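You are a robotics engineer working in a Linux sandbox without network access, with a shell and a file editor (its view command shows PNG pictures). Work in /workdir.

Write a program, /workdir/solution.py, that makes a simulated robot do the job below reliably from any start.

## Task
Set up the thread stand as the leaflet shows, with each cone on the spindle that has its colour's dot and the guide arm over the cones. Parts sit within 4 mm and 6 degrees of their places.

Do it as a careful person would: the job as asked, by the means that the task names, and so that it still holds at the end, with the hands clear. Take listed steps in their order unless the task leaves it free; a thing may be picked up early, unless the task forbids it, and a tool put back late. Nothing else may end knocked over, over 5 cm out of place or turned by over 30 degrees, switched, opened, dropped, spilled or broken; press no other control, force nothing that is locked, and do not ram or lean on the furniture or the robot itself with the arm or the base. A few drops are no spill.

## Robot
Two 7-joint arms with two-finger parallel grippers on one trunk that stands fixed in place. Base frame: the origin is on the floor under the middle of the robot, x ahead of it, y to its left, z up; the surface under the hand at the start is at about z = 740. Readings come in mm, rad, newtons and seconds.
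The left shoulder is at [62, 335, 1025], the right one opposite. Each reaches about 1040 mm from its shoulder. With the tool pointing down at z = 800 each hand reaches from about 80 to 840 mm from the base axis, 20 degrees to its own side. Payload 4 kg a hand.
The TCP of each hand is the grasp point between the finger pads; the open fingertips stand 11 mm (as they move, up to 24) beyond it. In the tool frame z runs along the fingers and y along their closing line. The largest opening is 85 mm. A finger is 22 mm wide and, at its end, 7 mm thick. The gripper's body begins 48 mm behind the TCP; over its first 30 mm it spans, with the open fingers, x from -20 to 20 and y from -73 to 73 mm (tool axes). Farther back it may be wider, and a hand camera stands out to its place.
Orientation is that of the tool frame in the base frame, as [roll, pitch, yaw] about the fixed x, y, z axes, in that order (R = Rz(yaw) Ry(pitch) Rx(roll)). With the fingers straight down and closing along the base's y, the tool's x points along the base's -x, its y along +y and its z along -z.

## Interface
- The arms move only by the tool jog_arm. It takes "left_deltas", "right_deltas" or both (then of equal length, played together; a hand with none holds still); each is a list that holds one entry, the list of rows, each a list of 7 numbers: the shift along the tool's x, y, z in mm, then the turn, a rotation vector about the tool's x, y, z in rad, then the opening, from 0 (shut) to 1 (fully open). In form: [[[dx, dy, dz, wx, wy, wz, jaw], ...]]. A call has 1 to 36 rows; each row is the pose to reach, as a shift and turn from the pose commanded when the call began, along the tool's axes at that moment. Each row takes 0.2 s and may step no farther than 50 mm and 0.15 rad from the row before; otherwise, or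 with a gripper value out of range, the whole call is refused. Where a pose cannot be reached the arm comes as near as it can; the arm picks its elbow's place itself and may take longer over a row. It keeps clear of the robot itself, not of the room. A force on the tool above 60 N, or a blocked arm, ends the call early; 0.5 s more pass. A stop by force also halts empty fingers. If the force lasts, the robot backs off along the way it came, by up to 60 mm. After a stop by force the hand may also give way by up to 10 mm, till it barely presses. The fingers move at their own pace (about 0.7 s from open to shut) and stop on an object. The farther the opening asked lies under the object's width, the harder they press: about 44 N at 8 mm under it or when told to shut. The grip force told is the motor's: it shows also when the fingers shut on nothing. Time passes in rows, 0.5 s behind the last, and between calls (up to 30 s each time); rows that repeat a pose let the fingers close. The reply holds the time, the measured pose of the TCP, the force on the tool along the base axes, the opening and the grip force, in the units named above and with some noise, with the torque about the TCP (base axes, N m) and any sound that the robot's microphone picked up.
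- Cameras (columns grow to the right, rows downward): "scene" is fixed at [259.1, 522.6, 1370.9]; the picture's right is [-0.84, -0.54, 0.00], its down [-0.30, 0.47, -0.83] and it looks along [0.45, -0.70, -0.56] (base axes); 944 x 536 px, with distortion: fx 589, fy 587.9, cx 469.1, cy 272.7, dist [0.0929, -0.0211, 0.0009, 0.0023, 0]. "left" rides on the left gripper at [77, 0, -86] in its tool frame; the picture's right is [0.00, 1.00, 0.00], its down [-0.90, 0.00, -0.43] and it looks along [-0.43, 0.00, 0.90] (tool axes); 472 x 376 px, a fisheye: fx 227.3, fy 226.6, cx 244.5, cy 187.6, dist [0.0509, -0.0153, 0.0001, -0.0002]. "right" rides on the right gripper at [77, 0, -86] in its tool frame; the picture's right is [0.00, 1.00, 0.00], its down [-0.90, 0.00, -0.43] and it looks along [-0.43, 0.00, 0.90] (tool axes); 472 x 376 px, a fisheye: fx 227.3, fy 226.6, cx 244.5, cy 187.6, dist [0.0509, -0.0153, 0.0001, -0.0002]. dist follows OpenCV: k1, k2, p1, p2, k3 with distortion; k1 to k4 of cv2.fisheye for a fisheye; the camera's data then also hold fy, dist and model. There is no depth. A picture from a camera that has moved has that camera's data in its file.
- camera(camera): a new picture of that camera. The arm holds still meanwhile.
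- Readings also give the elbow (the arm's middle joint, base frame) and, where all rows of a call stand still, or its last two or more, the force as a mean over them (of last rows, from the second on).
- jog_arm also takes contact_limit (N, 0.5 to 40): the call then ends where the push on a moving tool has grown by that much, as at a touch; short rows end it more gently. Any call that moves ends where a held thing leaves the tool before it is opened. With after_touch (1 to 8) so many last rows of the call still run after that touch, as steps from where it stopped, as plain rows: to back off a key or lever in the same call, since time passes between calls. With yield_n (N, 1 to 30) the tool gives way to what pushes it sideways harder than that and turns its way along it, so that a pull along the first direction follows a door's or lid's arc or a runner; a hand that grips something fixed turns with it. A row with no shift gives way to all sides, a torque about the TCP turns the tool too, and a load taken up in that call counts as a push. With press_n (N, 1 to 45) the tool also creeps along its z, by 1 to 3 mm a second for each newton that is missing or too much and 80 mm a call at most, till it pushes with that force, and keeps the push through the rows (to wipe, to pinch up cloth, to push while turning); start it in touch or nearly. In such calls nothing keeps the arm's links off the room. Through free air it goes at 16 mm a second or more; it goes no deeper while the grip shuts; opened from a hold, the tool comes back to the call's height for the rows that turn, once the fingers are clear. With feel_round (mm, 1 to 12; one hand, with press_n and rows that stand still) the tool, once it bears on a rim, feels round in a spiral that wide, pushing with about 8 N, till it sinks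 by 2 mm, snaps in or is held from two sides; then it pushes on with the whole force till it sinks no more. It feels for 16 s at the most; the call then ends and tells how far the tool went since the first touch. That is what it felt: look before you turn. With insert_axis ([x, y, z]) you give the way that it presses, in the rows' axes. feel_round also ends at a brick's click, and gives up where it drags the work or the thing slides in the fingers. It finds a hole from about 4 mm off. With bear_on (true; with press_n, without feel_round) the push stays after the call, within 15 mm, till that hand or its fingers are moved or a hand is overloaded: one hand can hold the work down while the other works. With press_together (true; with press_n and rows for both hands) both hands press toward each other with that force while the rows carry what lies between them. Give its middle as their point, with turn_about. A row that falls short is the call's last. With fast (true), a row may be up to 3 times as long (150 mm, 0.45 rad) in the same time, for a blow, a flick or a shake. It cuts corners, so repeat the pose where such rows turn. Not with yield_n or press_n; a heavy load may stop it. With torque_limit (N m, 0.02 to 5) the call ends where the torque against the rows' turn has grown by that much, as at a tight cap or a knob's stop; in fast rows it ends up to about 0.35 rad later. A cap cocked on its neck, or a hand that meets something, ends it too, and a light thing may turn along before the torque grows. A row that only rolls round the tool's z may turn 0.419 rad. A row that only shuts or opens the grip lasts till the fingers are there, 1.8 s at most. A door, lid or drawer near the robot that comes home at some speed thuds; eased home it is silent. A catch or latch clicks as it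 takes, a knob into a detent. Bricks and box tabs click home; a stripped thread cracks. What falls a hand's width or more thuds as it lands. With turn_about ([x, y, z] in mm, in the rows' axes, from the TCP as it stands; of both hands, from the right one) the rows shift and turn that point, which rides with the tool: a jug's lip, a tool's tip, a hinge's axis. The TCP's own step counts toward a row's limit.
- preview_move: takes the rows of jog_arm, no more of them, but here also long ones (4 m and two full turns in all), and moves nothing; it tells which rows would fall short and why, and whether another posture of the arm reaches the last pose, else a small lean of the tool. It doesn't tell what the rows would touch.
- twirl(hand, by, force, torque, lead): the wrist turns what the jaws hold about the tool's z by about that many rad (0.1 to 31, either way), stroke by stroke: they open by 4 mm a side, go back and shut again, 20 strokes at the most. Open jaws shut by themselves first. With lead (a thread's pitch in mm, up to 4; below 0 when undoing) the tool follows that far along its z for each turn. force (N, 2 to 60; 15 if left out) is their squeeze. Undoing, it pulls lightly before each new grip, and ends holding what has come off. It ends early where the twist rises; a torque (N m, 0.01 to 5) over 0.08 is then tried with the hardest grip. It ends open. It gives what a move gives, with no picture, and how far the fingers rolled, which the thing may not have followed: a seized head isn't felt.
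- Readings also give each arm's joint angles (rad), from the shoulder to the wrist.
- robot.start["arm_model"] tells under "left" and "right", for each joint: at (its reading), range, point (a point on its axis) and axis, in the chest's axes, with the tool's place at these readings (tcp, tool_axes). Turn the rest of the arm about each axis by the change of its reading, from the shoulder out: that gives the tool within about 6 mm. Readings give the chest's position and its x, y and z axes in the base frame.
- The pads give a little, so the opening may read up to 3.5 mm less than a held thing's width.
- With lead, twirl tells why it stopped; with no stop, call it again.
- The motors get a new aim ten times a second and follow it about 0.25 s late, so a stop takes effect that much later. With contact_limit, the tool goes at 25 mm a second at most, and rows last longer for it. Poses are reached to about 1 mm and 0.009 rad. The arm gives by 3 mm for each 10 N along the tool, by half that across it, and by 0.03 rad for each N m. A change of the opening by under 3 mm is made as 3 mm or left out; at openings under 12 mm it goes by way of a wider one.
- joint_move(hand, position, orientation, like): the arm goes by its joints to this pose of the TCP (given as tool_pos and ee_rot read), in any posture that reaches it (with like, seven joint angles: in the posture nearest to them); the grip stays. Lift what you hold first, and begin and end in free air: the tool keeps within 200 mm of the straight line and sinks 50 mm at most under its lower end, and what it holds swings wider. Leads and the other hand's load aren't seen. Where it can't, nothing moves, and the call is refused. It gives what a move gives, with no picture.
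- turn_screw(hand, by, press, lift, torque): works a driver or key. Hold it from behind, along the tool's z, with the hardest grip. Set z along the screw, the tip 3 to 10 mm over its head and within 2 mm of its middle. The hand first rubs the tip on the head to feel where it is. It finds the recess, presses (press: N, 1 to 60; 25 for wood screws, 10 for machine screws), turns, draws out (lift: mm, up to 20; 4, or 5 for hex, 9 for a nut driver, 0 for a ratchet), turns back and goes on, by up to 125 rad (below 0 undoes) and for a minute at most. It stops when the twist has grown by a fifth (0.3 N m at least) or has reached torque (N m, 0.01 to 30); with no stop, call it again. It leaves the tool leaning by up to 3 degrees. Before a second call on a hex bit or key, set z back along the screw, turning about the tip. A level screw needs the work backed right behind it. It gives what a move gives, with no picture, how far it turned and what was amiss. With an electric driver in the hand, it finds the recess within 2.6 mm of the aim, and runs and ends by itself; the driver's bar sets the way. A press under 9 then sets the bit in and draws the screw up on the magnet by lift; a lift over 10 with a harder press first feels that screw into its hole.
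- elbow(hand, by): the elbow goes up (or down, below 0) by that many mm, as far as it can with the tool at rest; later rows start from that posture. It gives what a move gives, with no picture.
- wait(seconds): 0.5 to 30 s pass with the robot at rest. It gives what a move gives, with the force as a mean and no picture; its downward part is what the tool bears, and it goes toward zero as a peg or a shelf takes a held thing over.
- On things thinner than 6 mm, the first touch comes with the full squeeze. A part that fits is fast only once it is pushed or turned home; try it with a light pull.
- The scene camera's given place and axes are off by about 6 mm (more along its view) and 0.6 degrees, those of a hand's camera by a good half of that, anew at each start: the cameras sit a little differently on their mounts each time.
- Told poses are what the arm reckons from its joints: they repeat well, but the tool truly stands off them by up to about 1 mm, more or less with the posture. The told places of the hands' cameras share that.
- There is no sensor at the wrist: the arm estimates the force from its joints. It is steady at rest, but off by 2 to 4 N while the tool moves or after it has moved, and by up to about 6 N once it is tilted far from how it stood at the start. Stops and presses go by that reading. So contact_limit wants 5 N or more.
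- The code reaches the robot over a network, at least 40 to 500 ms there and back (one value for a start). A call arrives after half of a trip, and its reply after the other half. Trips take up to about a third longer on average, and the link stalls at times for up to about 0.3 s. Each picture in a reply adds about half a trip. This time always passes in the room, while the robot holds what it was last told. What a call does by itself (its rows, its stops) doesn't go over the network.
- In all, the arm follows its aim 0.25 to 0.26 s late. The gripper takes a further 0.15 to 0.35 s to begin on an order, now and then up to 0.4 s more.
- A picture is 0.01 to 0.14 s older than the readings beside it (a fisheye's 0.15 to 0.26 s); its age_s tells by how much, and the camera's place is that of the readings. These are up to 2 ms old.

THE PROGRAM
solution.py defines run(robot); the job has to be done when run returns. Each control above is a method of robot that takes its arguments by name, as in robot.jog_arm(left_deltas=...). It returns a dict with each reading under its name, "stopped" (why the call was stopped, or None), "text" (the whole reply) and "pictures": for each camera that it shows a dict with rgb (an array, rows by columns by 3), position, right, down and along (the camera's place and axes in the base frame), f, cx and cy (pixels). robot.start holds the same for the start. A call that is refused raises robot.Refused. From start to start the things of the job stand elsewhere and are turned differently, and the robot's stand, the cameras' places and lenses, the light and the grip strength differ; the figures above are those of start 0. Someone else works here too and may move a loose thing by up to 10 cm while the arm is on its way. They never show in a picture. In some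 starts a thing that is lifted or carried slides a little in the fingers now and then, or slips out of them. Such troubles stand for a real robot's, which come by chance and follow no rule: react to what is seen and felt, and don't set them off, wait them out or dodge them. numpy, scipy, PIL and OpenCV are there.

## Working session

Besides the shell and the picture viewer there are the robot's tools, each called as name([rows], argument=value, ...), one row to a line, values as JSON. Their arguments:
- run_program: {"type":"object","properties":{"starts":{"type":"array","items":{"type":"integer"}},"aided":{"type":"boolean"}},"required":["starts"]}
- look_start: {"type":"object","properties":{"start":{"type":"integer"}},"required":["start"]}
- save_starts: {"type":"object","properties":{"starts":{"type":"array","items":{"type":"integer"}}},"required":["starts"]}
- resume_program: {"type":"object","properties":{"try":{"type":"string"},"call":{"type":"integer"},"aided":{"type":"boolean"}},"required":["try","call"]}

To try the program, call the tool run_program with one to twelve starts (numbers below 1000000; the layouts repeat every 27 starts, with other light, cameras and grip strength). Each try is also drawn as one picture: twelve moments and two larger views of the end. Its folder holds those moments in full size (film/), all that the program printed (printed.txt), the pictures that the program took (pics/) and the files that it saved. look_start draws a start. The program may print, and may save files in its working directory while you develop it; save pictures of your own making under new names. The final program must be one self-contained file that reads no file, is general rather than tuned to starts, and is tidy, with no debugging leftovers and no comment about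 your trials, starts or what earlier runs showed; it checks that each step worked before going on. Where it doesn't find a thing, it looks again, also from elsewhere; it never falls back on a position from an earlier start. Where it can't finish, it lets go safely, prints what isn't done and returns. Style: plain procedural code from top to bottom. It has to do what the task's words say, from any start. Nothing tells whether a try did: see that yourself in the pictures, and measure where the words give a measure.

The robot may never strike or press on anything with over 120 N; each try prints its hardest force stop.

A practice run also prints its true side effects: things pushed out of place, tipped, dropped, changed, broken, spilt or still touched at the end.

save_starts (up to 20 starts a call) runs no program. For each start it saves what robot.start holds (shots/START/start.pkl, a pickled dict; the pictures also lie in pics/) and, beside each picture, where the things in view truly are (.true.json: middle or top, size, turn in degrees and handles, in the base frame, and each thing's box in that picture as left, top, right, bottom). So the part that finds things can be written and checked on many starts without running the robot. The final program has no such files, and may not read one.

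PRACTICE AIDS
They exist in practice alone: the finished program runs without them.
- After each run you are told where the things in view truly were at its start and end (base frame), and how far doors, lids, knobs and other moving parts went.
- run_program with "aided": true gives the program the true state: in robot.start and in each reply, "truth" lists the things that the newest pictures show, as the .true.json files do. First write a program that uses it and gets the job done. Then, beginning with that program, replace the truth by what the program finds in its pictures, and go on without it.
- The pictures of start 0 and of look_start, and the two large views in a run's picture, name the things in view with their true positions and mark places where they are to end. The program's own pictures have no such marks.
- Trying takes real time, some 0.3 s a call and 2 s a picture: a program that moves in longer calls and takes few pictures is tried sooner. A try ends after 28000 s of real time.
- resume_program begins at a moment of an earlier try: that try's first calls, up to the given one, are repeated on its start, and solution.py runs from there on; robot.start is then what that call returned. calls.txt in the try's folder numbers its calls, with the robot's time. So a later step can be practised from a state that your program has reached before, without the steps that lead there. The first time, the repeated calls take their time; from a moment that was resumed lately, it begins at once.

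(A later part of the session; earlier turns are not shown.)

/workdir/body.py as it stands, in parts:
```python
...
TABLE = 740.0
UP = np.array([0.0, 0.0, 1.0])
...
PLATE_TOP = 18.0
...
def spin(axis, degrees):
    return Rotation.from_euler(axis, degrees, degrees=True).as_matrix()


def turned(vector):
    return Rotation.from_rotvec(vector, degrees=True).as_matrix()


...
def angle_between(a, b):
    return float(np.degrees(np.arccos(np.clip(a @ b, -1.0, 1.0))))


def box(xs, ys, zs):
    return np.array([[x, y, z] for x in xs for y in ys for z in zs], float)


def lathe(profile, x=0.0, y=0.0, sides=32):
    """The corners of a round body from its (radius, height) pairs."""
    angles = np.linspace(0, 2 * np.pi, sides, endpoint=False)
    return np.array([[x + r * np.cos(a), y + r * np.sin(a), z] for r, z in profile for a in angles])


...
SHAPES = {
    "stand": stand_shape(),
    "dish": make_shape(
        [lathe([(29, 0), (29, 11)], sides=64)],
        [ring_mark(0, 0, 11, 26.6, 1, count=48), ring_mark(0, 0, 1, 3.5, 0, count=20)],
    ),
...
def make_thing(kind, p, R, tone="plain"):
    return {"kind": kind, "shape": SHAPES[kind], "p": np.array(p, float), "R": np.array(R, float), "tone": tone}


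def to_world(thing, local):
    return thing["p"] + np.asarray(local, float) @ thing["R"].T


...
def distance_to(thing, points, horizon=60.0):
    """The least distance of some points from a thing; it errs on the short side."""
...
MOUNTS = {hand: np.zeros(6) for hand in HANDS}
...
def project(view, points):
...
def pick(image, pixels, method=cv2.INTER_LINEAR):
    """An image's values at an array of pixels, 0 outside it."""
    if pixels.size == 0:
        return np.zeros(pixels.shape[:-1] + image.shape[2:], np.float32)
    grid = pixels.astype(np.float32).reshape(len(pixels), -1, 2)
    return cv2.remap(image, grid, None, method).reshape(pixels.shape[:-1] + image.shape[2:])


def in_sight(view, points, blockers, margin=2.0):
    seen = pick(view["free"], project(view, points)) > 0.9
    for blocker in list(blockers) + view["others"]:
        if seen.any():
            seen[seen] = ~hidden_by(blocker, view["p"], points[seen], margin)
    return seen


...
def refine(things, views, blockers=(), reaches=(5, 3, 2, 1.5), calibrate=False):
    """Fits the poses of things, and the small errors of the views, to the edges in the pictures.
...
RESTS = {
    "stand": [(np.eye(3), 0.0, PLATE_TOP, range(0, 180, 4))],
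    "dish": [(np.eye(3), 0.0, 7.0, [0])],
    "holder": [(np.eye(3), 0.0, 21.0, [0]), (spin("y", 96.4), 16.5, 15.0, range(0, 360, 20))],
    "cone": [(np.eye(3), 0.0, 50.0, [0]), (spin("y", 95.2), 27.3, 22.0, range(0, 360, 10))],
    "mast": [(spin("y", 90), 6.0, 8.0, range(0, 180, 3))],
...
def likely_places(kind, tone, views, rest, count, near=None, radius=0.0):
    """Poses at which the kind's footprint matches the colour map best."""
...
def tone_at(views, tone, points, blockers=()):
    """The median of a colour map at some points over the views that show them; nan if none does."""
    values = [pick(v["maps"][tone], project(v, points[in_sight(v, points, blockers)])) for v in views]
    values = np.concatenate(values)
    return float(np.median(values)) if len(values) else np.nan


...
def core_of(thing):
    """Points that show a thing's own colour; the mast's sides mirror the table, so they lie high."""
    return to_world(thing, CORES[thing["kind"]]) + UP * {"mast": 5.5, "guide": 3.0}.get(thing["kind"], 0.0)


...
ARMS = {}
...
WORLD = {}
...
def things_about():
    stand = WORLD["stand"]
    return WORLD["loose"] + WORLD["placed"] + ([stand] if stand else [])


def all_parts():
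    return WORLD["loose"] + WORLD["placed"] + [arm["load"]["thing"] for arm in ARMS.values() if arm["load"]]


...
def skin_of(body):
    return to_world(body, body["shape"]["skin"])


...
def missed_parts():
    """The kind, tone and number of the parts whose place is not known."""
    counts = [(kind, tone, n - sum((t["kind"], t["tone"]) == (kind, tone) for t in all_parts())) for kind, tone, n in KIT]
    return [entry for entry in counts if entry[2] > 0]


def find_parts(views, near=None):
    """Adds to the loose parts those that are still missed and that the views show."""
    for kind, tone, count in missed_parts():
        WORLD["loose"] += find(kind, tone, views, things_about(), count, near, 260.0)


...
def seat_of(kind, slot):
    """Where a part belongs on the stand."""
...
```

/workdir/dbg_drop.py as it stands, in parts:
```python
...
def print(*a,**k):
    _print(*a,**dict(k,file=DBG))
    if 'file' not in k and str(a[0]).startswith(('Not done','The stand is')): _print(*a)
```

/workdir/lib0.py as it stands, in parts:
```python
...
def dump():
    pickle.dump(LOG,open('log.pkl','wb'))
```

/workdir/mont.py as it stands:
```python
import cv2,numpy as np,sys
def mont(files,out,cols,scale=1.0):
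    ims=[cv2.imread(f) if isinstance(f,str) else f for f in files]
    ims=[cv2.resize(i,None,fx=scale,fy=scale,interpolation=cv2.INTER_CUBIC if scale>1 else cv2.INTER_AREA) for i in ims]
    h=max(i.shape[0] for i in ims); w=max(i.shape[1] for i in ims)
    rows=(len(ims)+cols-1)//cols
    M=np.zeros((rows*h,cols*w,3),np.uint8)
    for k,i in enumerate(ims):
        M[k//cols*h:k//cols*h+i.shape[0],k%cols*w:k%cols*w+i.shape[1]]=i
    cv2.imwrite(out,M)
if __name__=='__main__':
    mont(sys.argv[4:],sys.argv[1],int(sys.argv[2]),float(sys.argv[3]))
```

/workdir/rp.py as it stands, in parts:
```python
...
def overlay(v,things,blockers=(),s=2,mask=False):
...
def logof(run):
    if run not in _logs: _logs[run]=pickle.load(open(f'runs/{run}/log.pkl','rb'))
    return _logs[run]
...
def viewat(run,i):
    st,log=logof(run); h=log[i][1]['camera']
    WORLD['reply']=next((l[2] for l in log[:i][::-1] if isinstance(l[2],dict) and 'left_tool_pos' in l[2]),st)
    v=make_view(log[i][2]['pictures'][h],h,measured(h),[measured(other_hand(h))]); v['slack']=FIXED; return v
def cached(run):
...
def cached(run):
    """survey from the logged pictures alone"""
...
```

```bash
cd /workdir; cat > t30.py <<'E'
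exec(open('rp.py').read())
# for each failed try: crop of the last close views at the lost thing
LOST={50:(472,174,756),51:(599,176,767),55:(580,143,756),53:(622,-110,763),54:(672,-145,763),58:(570,261,745),52:(717,359,764),56:(678,145,773),62:(609,-220,762)}
ims=[]
for s,p in LOST.items():
    run=f'014_start{s}'; cached(run); st,log=logof(run); p=np.array(p,float)
    idx=[i for i,l in enumerate(log) if l[0]=='camera'][-45:]
    vs=[(i,viewat(run,i)) for i in idx]
    def q(v):
        px=project(v,p); 
        ok=50<px[0]<420 and 50<px[1]<300 and pick(v['free'],px[None])[0]>0.9
        return np.linalg.norm(v['p']-p)+(0 if ok else 1e4)
    vs.sort(key=lambda iv:q(iv[1])); ch=[]
    for i,v in vs:
        if all(np.linalg.norm(v['p']-u['p'])>60 for _,u in ch): ch.append((i,v))
        if len(ch)==2: break
    for i,v in ch:
        x,y=project(v,p).round().astype(int); im=np.pad(v['image'][:,:,::-1].clip(0,255).astype(np.uint8),((70,70),(70,70),(0,0)))[y:y+140,x:x+140]
        im=cv2.resize(im,None,fx=1.8,fy=1.8,interpolation=cv2.INTER_CUBIC); cv2.putText(im,f'{s}:{i}',(3,14),0,.5,(0,0,255),1); ims.append(im)
    tr=[t for l in log[-150:] if isinstance(l[2],dict) for t in l[2].get('truth',[]) if np.linalg.norm(np.array(t['centre'])-p)<6]
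    print(s,tr[-1] if tr else None)
mont(ims,'v/a.png',6,1.0)
E
python3 t30.py
```

```text
50 {'name': 'cone dish', 'centre': [472.0, 174.0, 756.0], 'size': [58.0, 58.0, 11.0], 'yaw': 77.0, 'tilt': 21, 'foot_top_z': [736.0, 775.0]}
51 {'name': 'cone dish', 'centre': [599.0, 176.0, 767.0], 'size': [58.0, 58.0, 11.0], 'yaw': -170.0, 'tilt': 65, 'foot_top_z': [739.0, 796.0]}
55 {'name': 'cone dish', 'centre': [580.0, 143.0, 756.0], 'size': [58.0, 58.0, 11.0], 'yaw': -26.0, 'tilt': 23, 'foot_top_z': [735.0, 777.0]}
53 {'name': 'cone dish', 'centre': [622.0, -110.0, 763.0], 'size': [58.0, 58.0, 11.0], 'yaw': -106.0, 'tilt': 0, 'foot_top_z': [758.0, 769.0]}
54 {'name': 'cone dish', 'centre': [672.0, -145.0, 763.0], 'size': [58.0, 58.0, 11.0], 'yaw': -138.0, 'tilt': 180, 'foot_top_z': [758.0, 769.0]}
58 {'name': 'cone dish', 'centre': [570.0, 261.0, 745.0], 'size': [58.0, 58.0, 11.0], 'yaw': -23.0, 'tilt': 0, 'foot_top_z': [740.0, 751.0]}
52 {'name': 'cone holder', 'centre': [717.0, 359.0, 764.0], 'size': [35.0, 33.0, 42.0], 'yaw': 170.0, 'tilt': 64, 'foot_top_z': [740.0, 788.0]}
56 {'name': 'cone holder', 'centre': [678.0, 145.0, 773.0], 'size': [35.0, 33.0, 42.0], 'yaw': 133.0, 'tilt': 95, 'foot_top_z': [749.0, 797.0]}
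62 {'name': 'overlock cone', 'centre': [609.0, -220.0, 762.0], 'size': [53.0, 53.0, 110.0], 'yaw': -80.0, 'tilt': 95, 'foot_top_z': [721.0, 804.0]}
```

View /workdir/v/a.png

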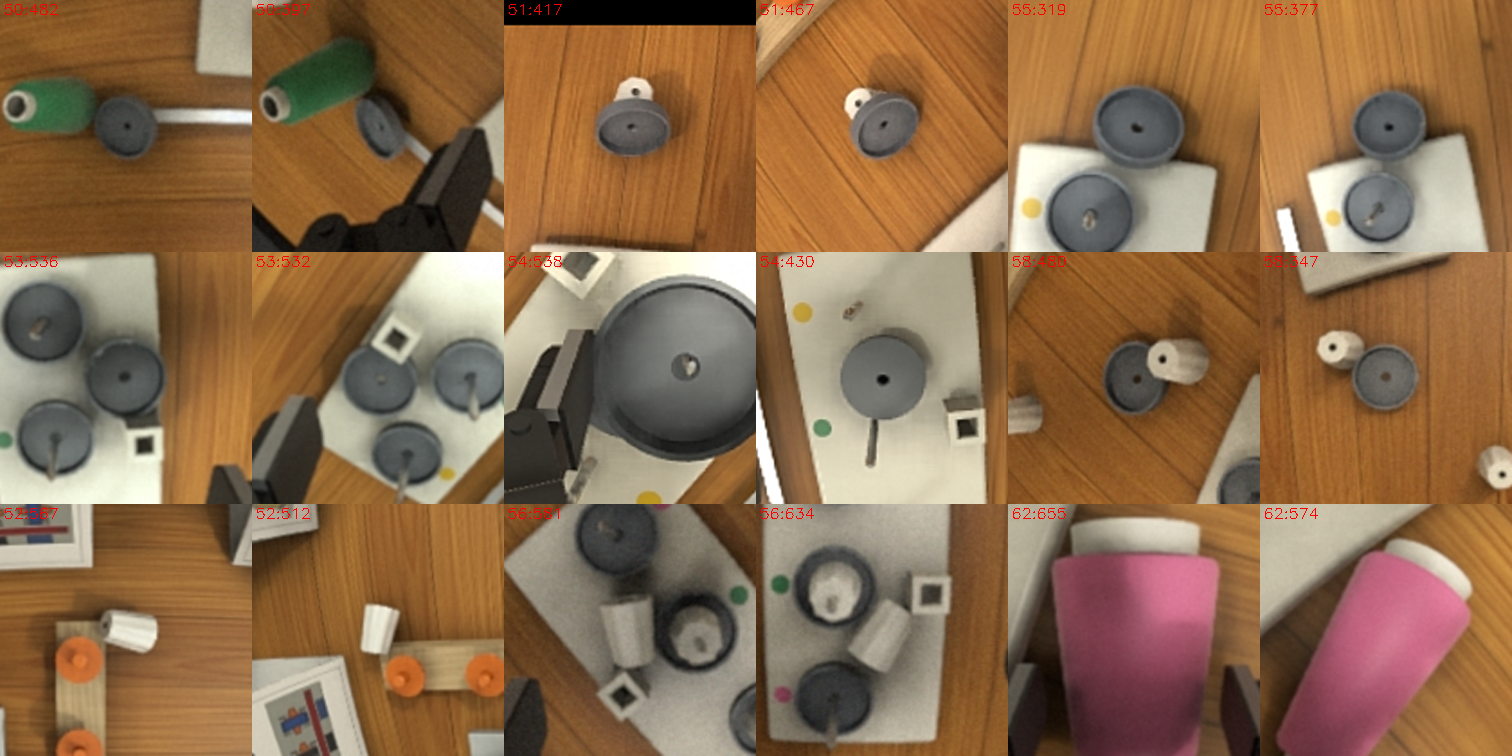

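```bash
cd /workdir; cat slips.py; python3 slips.py 2>&1 | cut -c1-220
```

```text
import pickle,glob,sys,numpy as np
np.set_printoptions(precision=0,suppress=True,linewidth=200)
for d in sorted(glob.glob('runs/0*')):
    if len(sys.argv)>1 and not any(d.startswith('runs/'+a) for a in sys.argv[1:]): continue
    try: st,log=pickle.load(open(d+'/log.pkl','rb'))
    except Exception as e: continue
    prev=st
    for i,(n,kw,r) in enumerate(log):
        if isinstance(r,dict) and 'left_tool_pos' in r:
            if r.get('stopped') and 'left the tool' in r['stopped'] or 'heard' in r['text']:
                h='left' if 'left_deltas' in kw else 'right'
                print(d[5:],i,h,'gap',prev[h+'_finger_gap'],'->',r[h+'_finger_gap'],'from',np.array(prev[h+'_tool_pos']),'at',np.array(r[h+'_tool_pos']),(r['stopped'] or '')[:18],'rows',len(kw.get(h+'_deltas',[[]])[0]),[l for l in r['text'].split('\n') if 'heard' in l])
            prev=r
009_start2 62 left gap 57.5 -> 46.4 from [611. 392. 775.] at [616. 377. 879.] stopped in row 6 ( rows 19 []
010_start0 83 right gap 57.8 -> 44.6 from [658. -95. 858.] at [658. -95. 844.] stopped in row 7 ( rows 25 []
010_start1 143 left gap 29.5 -> 16.7 from [636. 364. 796.] at [636. 363. 896.] stopped in row 5 ( rows 19 []
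010_start10 259 left gap 11.9 -> 0.0 from [474. -60. 780.] at [ 478.  -61. 1067.] stopped in row 12  rows 36 ['heard: thud']
010_start2 238 left gap 12.0 -> 0.0 from [493. -34. 780.] at [491. -34. 914.] stopped in row 5 ( rows 30 ['heard: thud']
011_start9 190 right gap 30.0 -> 40.3 from [385. 267. 966.] at [386. 266. 966.]  rows 3 ['heard: thud']
012_start38 171 left gap 29.9 -> 16.9 from [736. 373. 796.] at [704. 285. 900.] stopped in row 9 ( rows 23 ['heard: thud']
012_start38 219 left gap 42.1 -> 28.8 from [398. -84. 842.] at [516. -52. 946.] stopped in row 10  rows 16 ['heard: thud']
012_start41 263 left gap 12.0 -> 0.0 from [479.  59. 780.] at [486.  57. 976.] stopped in row 10  rows 34 []
012_start41 294 right gap 12.0 -> 0.0 from [469. 164. 780.] at [ 477.  153. 1068.] stopped in row 14  rows 36 ['heard: thud']
012_start43 95 left gap 57.6 -> 44.4 from [720. 159. 776.] at [697.  96. 880.] stopped in row 8 ( rows 16 ['heard: thud']
012_start43 256 right gap 41.7 -> 29.1 from [ 662. -506.  842.] at [ 661. -462.  985.] stopped in row 9 ( rows 27 ['heard: thud']
012_start46 261 right gap 12.0 -> 0.0 from [598. -72. 779.] at [598. -73. 850.] stopped in row 4 ( rows 31 []
012_start46 297 right gap 22.1 -> 8.3 from [521. 100. 789.] at [521. 100. 934.] stopped in row 6 ( rows 33 []
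014_start50 101 left gap 55.9 -> 76.2 from [623. 296. 774.] at [632.  93. 879.]  rows 12 ['heard: thud']
014_start50 183 left gap 57.7 -> 78.4 from [404. 278. 775.] at [513.  97. 901.]  rows 12 ['heard: thud']
014_start51 192 left gap 58.0 -> 78.0 from [ 387. -149.  776.] at [ 469. -144.  881.]  rows 8 ['heard: thud']
014_start52 93 left gap 57.3 -> 77.1 from [540. 199. 776.] at [562. 118. 880.]  rows 8 ['heard: thud']
014_start52 184 left gap 30.1 -> 49.9 from [548. 278. 796.] at [574.  60. 900.]  rows 12 ['heard: thud']
014_start52 235 left gap 31.2 -> 50.9 from [725. 337. 796.] at [693. 267. 901.]  rows 8 ['heard: thud']
014_start53 89 right gap 57.6 -> 78.4 from [ 717. -233.  775.] at [ 605. -172.  880.]  rows 10 ['heard: thud']
014_start53 120 left gap 57.6 -> 78.4 from [553. 176. 776.] at [555. 128. 880.]  rows 7 ['heard: thud']
014_start55 96 left gap 58.1 -> 78.8 from [602. 187. 775.] at [562.  84. 880.]  rows 10 ['heard: thud']
014_start56 95 left gap 57.2 -> 77.2 from [804. 409. 775.] at [792. 366. 880.]  rows 7 ['heard: thud']
014_start56 136 left gap 56.4 -> 77.2 from [808. 411. 776.] at [742. 276. 882.]  rows 10 ['heard: thud']
014_start56 159 left gap 57.6 -> 78.4 from [754. 291. 775.] at [716. 214. 880.]  rows 9 ['heard: thud']
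014_start56 302 left gap 30.4 -> 50.4 from [401. 139. 795.] at [556.  85. 901.]  rows 12 ['heard: thud']
014_start58 75 left gap 58.0 -> 78.0 from [692. 292. 775.] at [628. 134. 880.]  rows 11 ['heard: thud']
014_start58 121 left gap 56.4 -> 76.4 from [569. 376. 775.] at [570. 199. 880.]  rows 11 ['heard: thud']
014_start60 96 right gap 56.8 -> 76.8 from [404. 158. 775.] at [489.  86. 880.]  rows 9 ['heard: thud']
014_start60 123 right gap 56.4 -> 76.8 from [449. 121. 776.] at [606. -13. 879.]  rows 12 ['heard: thud']
014_start60 205 left gap 31.2 -> 51.1 from [620. 179. 795.] at [658. -39. 901.]  rows 13 ['heard: thud']
014_start60 280 left gap 31.2 -> 51.1 from [730. 283. 792.] at [724. 215. 901.]  rows 8 ['heard: thud']
014_start60 322 right gap 32.0 -> 52.0 from [527. 151. 776.] at [583.  19. 893.]  rows 13 ['heard: thud']
014_start60 468 left gap 12.0 -> 32.0 from [ 554. -104.  779.] at [ 558. -104. 1073.]  rows 12 ['heard: thud, thud']
014_start60 495 left gap 12.0 -> 32.0 from [ 567. -103.  780.] at [ 566. -102. 1024.]  rows 8 ['heard: thud']
014_start62 191 left gap 57.6 -> 77.5 from [456. 280. 776.] at [588. 114. 880.]  rows 12 ['heard: thud']
014_start62 318 left gap 58.0 -> 78.8 from [709.  47. 776.] at [626. -66. 881.]  rows 10 ['heard: thud']
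014_start62 379 right gap 30.8 -> 50.8 from [604. 103. 795.] at [727. -59. 902.]  rows 12 ['heard: thud']
014_start62 422 left gap 30.0 -> 50.0 from [791.  53. 795.] at [614. -88. 901.]  rows 13 ['heard: thud']
014_start62 661 right gap 45.6 -> 66.4 from [ 582. -228.  786.] at [ 583. -224.  916.]  rows 7 ['heard: thud']
```

```bash
cd /workdir; grep -n "DROP cone" -A45 runs/014_start62/detail.txt | cut -c1-170 | head -70; echo; grep -n "DROP dish 123" -A25 runs/014_start58/detail.txt | cut -c1-170
```

```text
145:DROP cone 512 7 [ 610.25 -120.6   946.86]
146-Setback: drop
147-   at 512 placed 6
148-   stand [-0.08  0.03  0.05] -0.02 0.97 791
149-   seen cone [ 84.62 -14.19  19.76] [-0.45 -0.89 -0.  ] 0.27 333 518
150-   tone 0.0
151-   found [('mast', 527.0, -72.0, 746.0, -0.0, 0.79)] [('cone', 'pink', 1)] 569
152-cone [ 516.64 -260.58  740.23] right 0.4 45 48 10 [0.0, 0.0, 68.0] True 570
153-   locate cone [-2.38 -1.03 -0.33] 0.9 222 572
154-   locate cone [ 0.32 -0.14  0.04] 0.88 214 574
155-   gap 42.0 35.8 [ 0.22 -0.36 -0.08] [0.3, -0.5, -0.3]
156-   hold [-0.11 -0.14 -0.25] [ 0.09 -0.24  0.03] 0.88 163 42.0 578
157-   hold [ 0.13 -0.02 -0.26] [ 0.08 -0.02 -0.  ] 0.85 165 42.0 581
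158-   stand [ 0.17  0.33 -0.1 ] 0.01 0.99 279
159-   lined 0.83 [ 0.33 -0.08  0.29] [-0.21  0.11  0.  ]
160-   lowered 0.51 [-0.3, -0.3, 1.7]
161-   stand [ 0.31 -0.42  0.16] 0.0 0.96 364
162-   seen cone [  0.41 -14.52  21.37] [-0.14  0.05 -0.  ] 0.9 223 587
163-   tone 1.0
164-cone [ 679.93 -357.87  740.59] right 0.5 30 29 18 [0.0, 0.0, 68.0] True 589
165-   locate cone [0.   0.96 0.26] 0.88 224 591
166-   locate cone [ 0.19 -0.15  0.19] 0.88 220 593
167-   gap 40.8 35.2 [-0.78 -0.5   0.74] [-1.7, 0.4, 0.2]
168-   hold [-0.2  -0.39 -0.06] [ 0.27 -0.22  0.08] 0.92 162 40.8 597
169-   hold [ 0.19 -0.07 -0.31] [0.11 0.07 0.02] 0.85 156 40.8 600
170-   stand [-0.28  0.19  0.68] 0.1 0.96 157
171-   lined 0.89 [ 0.36 -0.89  0.03] [-0.37  0.06 -0.  ]
172-   lowered 0.26 [0.8, -1.1, 0.5]
173-   stand [-0.01 -0.33 -0.18] 0.02 0.97 187
174-   seen cone [-84.6  -14.82  20.55] [-0.26  0.34 -0.  ] 0.92 176 608
175-   tone 0.9552934169769287
176-   found [('cone', 640.0, -212.0, 767.0, -0.1, 0.72)] [] 650
177-cone [ 639.59 -211.99  767.42] right 8.9 15 -94 25 [0.0, 0.0, 60.0] True 651
178-   locate cone [-0.56 -0.11  0.18] 0.92 102 653
179-   locate cone [-0.16 -0.33  0.17] 0.81 93 655
180-   gap 45.6 36.2 [ 0.21 -0.17 -0.31] [-0.9, -0.5, 0.2]
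181-   hold [ 0.52  0.13 -1.12] [ 0.04  1.85 -0.14] 0.91 67 45.6 659
182-  [661] ['heard: thud']
183:DROP cone 663 3 [ 581.73 -224.51  914.98]
184-Setback: drop
185-   at 663 placed 8
186-   found [('cone', 659.0, -208.0, 767.0, -0.1, 0.7)] [] 673
187-Setback: there is no way to bring a cone to its place
188-   at 673 placed 8
189-Setback: there is no way to bring a cone to its place
190-   at 674 placed 8
191-Setback: there is no way to bring a cone to its place
192-   at 674 placed 8
193-Setback: there is no way to bring a cone to its place
194-   at 674 placed 8
195-Setback: there is no way to bring a cone to its place
196-   at 674 placed 8
197-Not done: cone, mast, guide

28:DROP dish 123 7 [570.08 199.37 880.19]
29-Setback: drop
30-   at 123 placed 1
31-   found [('dish', 660.0, 204.0, 740.0, 1.0, 0.91)] [('dish', 'plain', 1)] 174
32-dish [659.87 203.97 740.02] left 4.9 90 68 18 [0.0, 0.0, 1.5] True 175
33-   locate dish [ 0.46 -0.36  0.19] 0.94 206 178
34-   locate dish [-0.15 -0.2   0.12] 0.94 206 180
35-   gap 58.0 25.2 [-0.18 -0.14  0.52] [0.7, -1.4, 3.7]
36-   hold [ 1.07  0.94 -0.74] [-0.15  2.06 -0.06] 0.95 148 58.0 184
37-   hold [-0.68 -0.15  1.  ] [-0.01 -2.04 -0.  ] 0.96 166 58.0 187
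38-   stand [0.79 0.94 0.21] 0.17 0.93 155
39-   lined 2.05 [-0.58 -0.45 -0.18] [-0.06 -0.11  0.56]
40-   lowered 2.48 [-0.4, -1.6, 1.4]
41-   stand [-0.11  0.05 -0.33] -0.01 0.8 166
42-   seen dish [-85.09 -14.15  18.18] [ 0.17  0.03 -0.  ] 0.94 143 195
43-   found [('holder', 332.0, 182.0, 740.0, 1.0, 0.97)] [('dish', 'plain', 1)] 238
44-Setback: no dish is to be seen
45-   at 238 placed 2
46-   stand [ 0.06  0.29 -0.6 ] -0.21 0.87 845
47-   seen dish [ 85.37 -14.07  17.42] [ 0.06 -0.   -0.  ] 0.03 265 244
48-   seen dish [ -0.13 -13.37  15.08] [ 0.06 -0.16  0.  ] 0.72 232 244
49-   seen dish [-85.8  -14.05  15.75] [ 0.15 -0.18  0.  ] 0.7 225 244
50-   found [('holder', 332.0, 182.0, 740.0, 1.0, 0.97)] [('dish', 'plain', 1)] 286
51-Setback: no dish is to be seen
52-   at 286 placed 2
53-   stand [-0.17 -0.01  0.18] 0.05 0.87 1239
```

```bash
cd /workdir; mkdir -p old/r014; cp p?_*.py old/r014/; cat > t31.py <<'E'
# state and views of the last whole search of a failed drop try
exec(open('rp.py').read())
LOST={50:('dish',(472,174,756)),51:('dish',(599,176,767)),55:('dish',(580,143,756)),53:('dish',(622,-110,763)),54:('dish',(672,-145,763)),58:('dish',(570,261,745)),52:('holder',(717,359,764)),56:('holder',(678,145,773)),62:('cone',(609,-220,762))}
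NAME={'cone dish':'dish','cone holder':'holder','overlock cone':'cone'}
def state(s,which=0,tag='014'):
    run=f'{tag}_start{s}'; cached(run); st,log=logof(run)
    lines=open(f'runs/{run}/detail.txt').read().split('\n')
    drops=[int(l.split()[2]) for l in lines if l.startswith('DROP')]
    founds=[int(l.split()[-1]) for l in lines if l.startswith('   found') and not l.split(']',1)[1].strip().startswith('[]')]
    first=drops[-1] if s!=62 else drops[-2]
    end=[f for f in founds if f>first][which]
    idx=[i for i in range(max(first,end-55),end) if log[i][0]=='camera']
    views=[viewat(run,i) for i in idx]
    for v in views: del v['slack']
    tr={}
    for l in log[idx[0]:end]:
        if isinstance(l[2],dict):
            for t in l[2].get('truth',[]): tr[(t['name'],tuple(t['centre']))]=t
    WORLD['placed']=[];WORLD['loose']=[]
    for kind,z in (('dish',763),('holder',783),('cone',817)):
        for slot in range(3):
            seat=seat_of(kind,slot)
            if any(NAME.get(n)==kind and abs(c[2]-z)<3 and np.hypot(*(seat['p'][:2]-c[:2]))<6 for n,c in tr): WORLD['placed'].append(seat)
    find_parts(views)
    lost=[t for (n,c),t in tr.items() if np.linalg.norm(np.array(c)-LOST[s][1])<60 and NAME.get(n)==LOST[s][0] and not any(np.linalg.norm(middle(u)-c)<8 for u in all_parts())]
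    return views,idx,lost
def middle(t): return to_world(t,(t['shape']['skin'].min(0)+t['shape']['skin'].max(0))/2)
if __name__=='__main__':
    out={}
    for s in LOST:
        t0=time.time(); views,idx,lost=state(s)
        print(s,idx,len(WORLD['placed']),missed_parts(),[(t['centre'],t['tilt']) for t in lost],round(time.time()-t0,1))
        out[s]=({k:v for k,v in WORLD.items() if k!='spy'},dict(MOUNTS),{h:dict(a) for h,a in ARMS.items()},views,lost)
    pickle.dump(out,open('v/lost.pkl','wb'))
E
python3 t31.py; nproc; free -g | head -2
```

```text
50 [188, 191, 194, 197, 200, 203, 206, 209, 212, 215, 218, 223, 226, 232, 236] 1 [('dish', 'plain', 1)] [([472.0, 174.0, 756.0], 21)] 20.6
51 [199, 202, 205, 208, 211, 214, 217, 220, 223, 226, 229, 234, 237, 242, 246] 1 [('dish', 'plain', 1), ('holder', 'plain', 1)] [([599.0, 176.0, 767.0], 65)] 20.3
55 [106, 111, 114, 117, 120, 123, 126, 129, 132, 135, 138, 141, 146, 149, 154, 158] 1 [('dish', 'plain', 1)] [([580.0, 143.0, 756.0], 23)] 23.4
53 [176, 180, 183, 186, 189, 192, 195, 198, 201, 204, 207, 210, 215, 218, 223, 227] 1 [('dish', 'plain', 1)] [([616.0, -103.0, 763.0], 0)] 22.3
54 [82, 85, 88, 91, 94, 97, 100, 103, 106, 109, 112, 115, 118, 123, 126, 131, 135] 0 [('dish', 'plain', 1)] [([671.0, -144.0, 763.0], 180)] 23.5
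58 [126, 129, 132, 135, 138, 141, 144, 147, 150, 153, 156, 161, 164, 169, 173] 1 [] [] 21.5
52 [240, 243, 246, 249, 252, 255, 258, 261, 264, 267, 270, 275, 278, 283, 287] 4 [('holder', 'plain', 1)] [([717.0, 359.0, 764.0], 64)] 18.4
56 [308, 311, 314, 317, 320, 323, 326, 329, 332, 335, 338, 343, 346, 352, 356] 4 [('holder', 'plain', 1)] [([678.0, 145.0, 773.0], 95)] 19.2
62 [515, 518, 521, 524, 527, 530, 533, 536, 539, 542, 545, 548, 551, 556, 559, 564, 568] 6 [('cone', 'green', 1)] [] 18.2
2
               total        used        free      shared  buff/cache   available
Mem:               3           0           3           0           0           3
```

```bash
cd /workdir; cat > askew.py <<'E'
ASKEW = np.array([10.0, 10.0, 8.0, 15.0, 15.0, 15.0])


def middle_of(thing):
    skin = thing["shape"]["skin"]
    return to_world(thing, (skin.min(0) + skin.max(0)) / 2)


def without(views, things):
    """The views with some things, and the other hand, blotted out."""
    masked = []
    for view in views:
        cover = np.zeros(view["free"].shape, np.uint8)
        for thing in things + view["others"]:
            for body in thing["shape"]["bodies"]:
                points = to_world(thing, body)
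                if ((points - view["p"]) @ view["R"][:, 2]).min() > 0:
                    cv2.fillConvexPoly(cover, cv2.convexHull(project(view, points).round().astype(np.int32)), 1)
        masked.append(dict(view, free=view["free"] * (1 - cv2.dilate(cover, np.ones((9, 9), np.uint8)))))
    return masked


def nearest_views(views, point, blockers, count):
    """The nearest views that show a point, from places well apart."""
    chosen = []
    for view in sorted(views, key=lambda view: np.linalg.norm(view["p"] - point)):
        if len(chosen) < count and all(np.linalg.norm(view["p"] - other["p"]) > 70 for other in chosen):
            if in_sight(view, point + lathe([(20, 10)], sides=6), blockers).sum() > 3:
                chosen.append(view)
    return chosen


def fit_askew(guess, views, blockers, turn=np.eye(3), reaches=(9, 6, 4, 2.5, 1.5)):
    """A copy of a thing, turned about its middle and then fitted in all its freedoms."""
    middle = middle_of(guess)
    thing = dict(guess, p=middle + turn @ (guess["p"] - middle), R=turn @ guess["R"], slack=ASKEW, pivot={"p": middle, "R": np.eye(3)})
    refine([thing], views, blockers, reaches)
    del thing["slack"], thing["pivot"]
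    skin = skin_of(thing)
    sunk = max(TABLE - skin[:, 2].min(), -min(distance_to(other, skin) for other in blockers))
    thing["score"] = thing["fit"] * thing["shown"] / (thing["shown"] + 15) - max(sunk - 2.0, 0.0) / 20
    return thing
E
cat > t32.py <<'E'
exec(open('rp.py').read()); exec(open('askew.py').read())
D=pickle.load(open('v/lost.pkl','rb'))
def load(s):
    W,M,A,views,lost=D[s]; WORLD.update(W); MOUNTS.update(M); ARMS.update(A)
    for t in things_about(): t['shape']=SHAPES[t['kind']]
    return views,lost
if __name__=='__main__':
  for s in D:
    views,lost=load(s)
    if not lost: continue
    c=np.array(lost[0]['centre']); kind=lost[0]['name'].split()[1]
    known=things_about(); t0=time.time()
    mv=without(views,known)
    seeds=[]
    for (tilt,h,m,yaws),rise in itertools.product(RESTS[kind],(0,15)):
        for t in likely_places(kind,'plain',mv,(tilt,h+rise,m+rise,yaws),8): seeds.append(t)
    print(s,kind,c,lost[0]['tilt'],round(time.time()-t0,1),[int(np.linalg.norm((middle_of(t)-c)[:2])) for t in seeds])
    t=min(seeds,key=lambda t:np.linalg.norm(middle_of(t)-c)); t=dict(t,p=t['p']+np.r_[(c-middle_of(t))[:2],0]*(np.linalg.norm(middle_of(t)-c)>25))
    nv=nearest_views(views,middle_of(t),known,4); t0=time.time(); res=[]
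    for turn in [np.eye(3)]+[turned(d*spin('z',h)[:,0]) for d in (25,55) for h in range(0,360,60)]:
        r=fit_askew(t,nv,known,turn); res.append(r)
    res.sort(key=lambda r:-r['score'])
    print('   ',round(time.time()-t0,1),[(round(r['score'],2),round(r['fit'],2),r['shown'],int(np.linalg.norm(middle_of(r)-c)),int(angle_between(r['R'][:,2],UP))) for r in res[:6]])
E
python3 t32.py
```

```text
50 dish [472. 174. 756.] 21 1.0 [4, 469, 428, 448, 400, 372, 476, 955, 4, 956, 955, 954, 416, 394, 460, 441]
    1.7 [(np.float64(0.72), np.float64(0.73), 735, 0, 22), (np.float64(0.72), np.float64(0.73), 731, 0, 22), (np.float64(0.71), np.float64(0.73), 736, 0, 22), (np.float64(0.71), np.float64(0.72), 744, 0, 23), (np.float64(0.7), np.float64(0.72), 736, 0, 22), (np.float64(0.7), np.float64(0.72), 738, 0, 22)]
51 dish [599. 176. 767.] 65 0.9 [9, 909, 274, 275, 272, 176, 465, 207, 6, 888, 465, 267, 270, 463, 171, 267]
    1.8 [(np.float64(0.54), np.float64(0.66), 811, 6, 49), (np.float64(0.53), np.float64(0.62), 808, 8, 44), (np.float64(0.53), np.float64(0.62), 807, 8, 45), (np.float64(0.53), np.float64(0.61), 813, 5, 51), (np.float64(0.52), np.float64(0.6), 808, 8, 44), (np.float64(0.51), np.float64(0.6), 808, 8, 43)]
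55 dish [580. 143. 756.] 23 1.1 [4, 407, 389, 408, 327, 309, 317, 274, 2, 400, 322, 380, 401, 308, 299, 266]
    1.7 [(np.float64(0.83), np.float64(0.85), 807, 1, 24), (np.float64(0.83), np.float64(0.85), 807, 1, 24), (np.float64(0.83), np.float64(0.85), 813, 1, 24), (np.float64(0.83), np.float64(0.85), 782, 1, 23), (np.float64(0.83), np.float64(0.84), 801, 1, 23), (np.float64(0.82), np.float64(0.84), 811, 1, 24)]
53 dish [ 616. -103.  763.] 0 1.0 [405, 504, 452, 500, 708, 218, 404, 705, 400, 785, 698, 214, 784, 499, 695, 443]
    1.7 [(np.float64(0.55), np.float64(0.63), 534, 2, 1), (np.float64(0.52), np.float64(0.66), 522, 2, 4), (np.float64(0.5), np.float64(0.65), 527, 1, 5), (np.float64(0.49), np.float64(0.65), 526, 2, 4), (np.float64(0.43), np.float64(0.61), 552, 2, 4), (np.float64(0.41), np.float64(0.65), 523, 2, 6)]
54 dish [ 671. -144.  763.] 180 1.3 [541, 543, 510, 746, 238, 748, 444, 452, 736, 230, 822, 539, 522, 573, 737, 541]
    1.8 [(np.float64(0.65), np.float64(0.66), 588, 1, 3), (np.float64(0.64), np.float64(0.65), 777, 2, 1), (np.float64(0.64), np.float64(0.65), 699, 2, 3), (np.float64(0.63), np.float64(0.65), 702, 2, 5), (np.float64(0.63), np.float64(0.65), 704, 2, 4), (np.float64(0.63), np.float64(0.65), 698, 2, 5)]
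52 holder [717. 359. 764.] 64 2.2 [9, 142, 517, 21, 83, 211, 711, 76, 6, 696, 81, 511, 376, 74, 142, 354, 1, 0, 6, 146, 6, 88, 147, 521, 1, 2, 7, 11, 144, 518, 707, 510]
    1.2 [(np.float64(0.75), np.float64(0.77), 448, 1, 64), (np.float64(0.74), np.float64(0.76), 449, 1, 62), (np.float64(0.69), np.float64(0.72), 448, 0, 63), (np.float64(0.67), np.float64(0.69), 448, 2, 64), (np.float64(0.65), np.float64(0.67), 448, 1, 64), (np.float64(0.63), np.float64(0.65), 449, 1, 63)]
56 holder [678. 145. 773.] 95 2.5 [955, 947, 941, 233, 564, 445, 936, 236, 509, 550, 430, 517, 215, 493, 140, 618, 951, 953, 938, 946, 233, 573, 229, 452, 558, 513, 226, 554, 227, 436, 438, 230]
    1.5 [(np.float64(0.75), np.float64(0.78), 382, 2, 91), (np.float64(0.58), np.float64(0.61), 391, 5, 77), (np.float64(0.37), np.float64(0.38), 453, 12, 41), (np.float64(0.34), np.float64(0.41), 417, 10, 63), (np.float64(0.33), np.float64(0.34), 492, 21, 13), (np.float64(0.33), np.float64(0.55), 445, 5, 59)]
```

```bash
cd /workdir; cat > t33.py <<'E'
exec(open('t32.py').read().split("if __name__")[0])
def crop(v,things,p,known,h=45,s=4):
    x,y=project(v,p).round().astype(int)
    im=overlay(v,things,known,s=s); im=np.pad(im,((h*s,h*s),(h*s,h*s),(0,0))); return im[y*s:(y+2*h)*s,x*s:(x+2*h)*s]
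if __name__=='__main__':
  ims=[]
  for s in (51,53,54):
    views,lost=load(s); c=np.array(lost[0]['centre']); known=things_about()
    t=make_thing('dish',c-[0,0,5.5],np.eye(3)); nv=nearest_views(views,c,known,4); res=[]
    for turn in [np.eye(3)]+[turned(d*spin('z',h)[:,0]) for d in (30,65) for h in range(0,360,45)]:
        r=fit_askew(t,nv,known,turn); r=fit_askew(r,nv,known,reaches=(3,2,1.5)); res.append(r)
    res.sort(key=lambda r:-r['score'])
    print([(float(round(r['score'],2)),float(round(r['fit'],2)),r['shown'],int(np.linalg.norm(middle_of(r)-c)),int(angle_between(r['R'][:,2],UP))) for r in res[:6]])
    ims+=[crop(v,[res[0]],c,known) for v in nv]
  mont(ims,'v/a.png',4,1.0)
E
python3 t33.py
```

```text
[(0.87, 0.88, 824, 1, 65), (0.87, 0.88, 824, 1, 65), (0.86, 0.88, 824, 1, 65), (0.56, 0.62, 810, 6, 49), (0.55, 0.63, 810, 6, 50), (0.55, 0.62, 811, 6, 50)]
[(0.58, 0.66, 534, 1, 1), (0.58, 0.66, 530, 1, 1), (0.57, 0.66, 535, 1, 2), (0.56, 0.66, 535, 1, 2), (0.56, 0.65, 534, 1, 2), (0.55, 0.66, 532, 1, 2)]
[(0.65, 0.66, 778, 2, 0), (0.64, 0.65, 766, 2, 1), (0.63, 0.64, 687, 2, 3), (0.63, 0.64, 705, 2, 2), (0.63, 0.64, 683, 2, 3), (0.63, 0.64, 688, 2, 3)]
```

View /workdir/v/a.png

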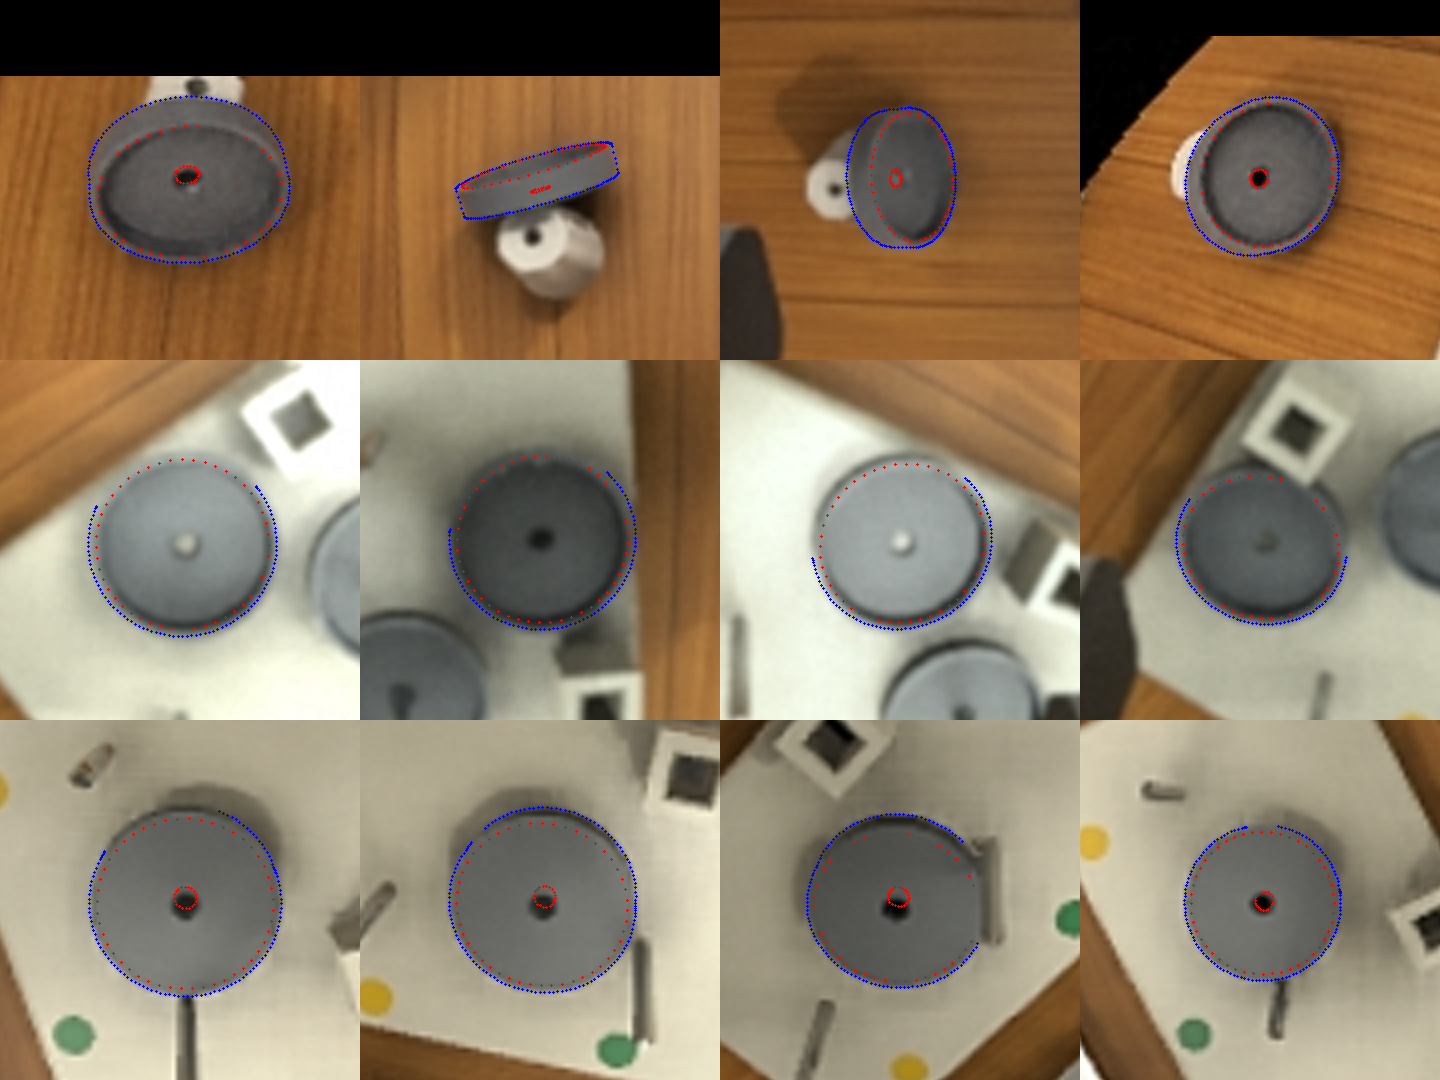

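```bash
cd /workdir; cat >> askew.py <<'E'


def rough_guesses(kind, tone, views, known):
    """Poses to begin with: at patches of colour that no known thing explains, and all over the plate."""
    masked, stand = without(views, known), WORLD["stand"]
    guesses = []
    for tilt, height, middle, yaws in RESTS[kind]:
        guesses += likely_places(kind, tone, masked, (tilt, height + 8.0, middle + 8.0, yaws), 10)
        spots = to_world(stand, box(range(-120, 121, 16), range(-56, 57, 16), (PLATE_TOP,))) if kind in ("dish", "holder") else []
        for spot, yaw in itertools.product(spots, yaws[:9:2]):
            guess = make_thing(kind, spot, spin("z", yaw) @ tilt, tone)
            guess["p"] += np.r_[(spot - middle_of(guess))[:2], height]
            if min(distance_to(other, skin_of(guess)) for other in known) > -6.0:
                guesses.append(guess)
    return guesses


TIPS = [turned(angle * spin("z", heading)[:, 0]) for angle in (12, 35, 65) for heading in range(0, 360, 45)]
TIPS += [np.eye(3), spin("z", 180)]


def find_askew(kind, tone, views, known):
    fits = []
    for guess in rough_guesses(kind, tone, views, known):
        close = nearest_views(views, middle_of(guess), known, 3)
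        if len(close) > 1:
            fits.append(fit_askew(guess, close, known, reaches=(9, 5, 2.5)))
    found = []
    fits.sort(key=lambda t: -t["score"])
    while fits and len(found) < 3:
        thing = fits[0]
        fits = [t for t in fits if np.linalg.norm(middle_of(t) - middle_of(thing)) > 25]
        close = nearest_views(views, middle_of(thing), known, 4)
        first=thing["score"]
        for _ in range(2):
            thing = max((fit_askew(thing, close, known, turn) for turn in TIPS), key=lambda t: t["score"])
        thing["first"]=first; thing["tone_"]=tone_at(close,tone,core_of(thing),known); thing["light"]=tone_at(close,"light",core_of(thing),known)
        found.append(thing)
    return found
E
cat > t34.py <<'E'
exec(open('t32.py').read().split("if __name__")[0])
for s in [int(a) for a in sys.argv[1:]]:
    views,lost=load(s); known=things_about()
    kind=lost[0]['name'].split()[1] if lost else None
    for k in ([kind] if kind else ['dish','holder','mast']):
        t0=time.time(); f=find_askew(k,'plain',views,known)
        print(s,k,lost and (lost[0]['centre'],lost[0]['tilt']),round(time.time()-t0))
        for r in f: print('     ',middle_of(r).round(),int(angle_between(r['R'][:,2],UP)),np.array([r['first'],r['score'],r['fit'],r['shown'],r['tone_'],r['light']]),flush=True)
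E
(python3 t34.py 50 51 55 53 54 > v/o1.txt 2>&1 &) ; python3 t34.py 52 56 58 > v/o2.txt 2>&1; sleep 5; cat v/o1.txt v/o2.txt
```

```text
50 dish ([472.0, 174.0, 756.0], 21) 25
      [633. 201. 748.] 2 [  0.84   0.9    0.97 202.      nan    nan]
      [473. 174. 756.] 22 [  0.72   0.75   0.76 730.     1.     0.95]
      [637.  21. 765.] 2 [  0.32   0.6    0.63 253.      nan    nan]
51 dish ([599.0, 176.0, 767.0], 65) 27
      [617. -49. 764.] 2 [  0.66   0.87   0.93 208.      nan    nan]
      [560. 649. 758.] 30 [  0.3    0.42   0.43 782.     1.     1.58]
      [809. 142. 750.] 11 [  0.3    0.46   0.47 824.     1.     1.55]
55 dish ([580.0, 143.0, 756.0], 23) 26
      [581. 143. 757.] 24 [  0.83   0.83   0.85 806.     1.     0.73]
      [ 555. -105.  748.] 6 [ 0.47  0.23  1.   14.     nan   nan]
      [571.  -4. 764.] 3 [  0.42   0.75   0.83 151.      nan    nan]
53 dish ([616.0, -103.0, 763.0], 0) 28
      [ 616. -102.  761.] 0 [  0.37   0.6    0.64 532.     1.     0.86]
      [557. 597. 760.] 23 [  0.31   0.38   0.39 618.     1.     1.42]
      [815. 168. 751.] 13 [  0.31   0.34   0.34 824.     1.     1.58]
54 dish ([671.0, -144.0, 763.0], 180) 30
      [679. 599. 765.] 36 [  0.27   0.47   0.49 509.     1.     1.29]
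      [ 887. -226.  775.] 30 [  0.26   0.42   0.43 824.     1.     2.02]
      [ 672. -144.  765.] 3 [  0.26   0.65   0.66 714.     1.     1.04]
52 holder ([717.0, 359.0, 764.0], 64) 48
      [718. 359. 766.] 64 [  0.53   0.82   0.85 448.     1.     2.11]
      [ 799. -143.  752.] 97 [  0.42   0.44   0.51 371.     1.     1.97]
      [591.  44. 781.] 66 [  0.42   0.33   0.52 380.     1.     0.82]
56 holder ([678.0, 145.0, 773.0], 95) 45
      [708. 204. 791.] 144 [  0.45   0.45   0.47 308.     1.     0.74]
      [678. 145. 779.] 97 [  0.45   0.83   0.87 319.     1.     1.92]
      [839. 509. 755.] 91 [  0.45   0.49   0.51 366.     1.     1.73]
58 dish [] 29
      [593.  40. 763.] 3 [  0.58   0.74   0.84 106.      nan    nan]
      [798. -78. 773.] 63 [  0.31   0.41   0.42 824.     1.     1.7 ]
      [805. 291. 767.] 65 [  0.3    0.39   0.39 688.     1.     1.82]
58 holder [] 51
      [795. 290. 757.] 111 [  0.46   0.5    0.56 333.     1.     2.01]
      [789. 569. 758.] 93 [  0.45   0.58   0.61 251.     1.     1.85]
      [791. 463. 753.] 95 [  0.44   0.54   0.58 334.     1.     1.9 ]
58 mast [] 18
      [638. 624. 754.] 89 [  0.73   0.76   0.77 891.     1.     1.59]
      [787. 206. 758.] 89 [  0.64   0.71   0.72 896.     1.     2.04]
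      [836. 582. 776.] 98 [  0.58   0.46   0.48 448.     1.     1.18]
```

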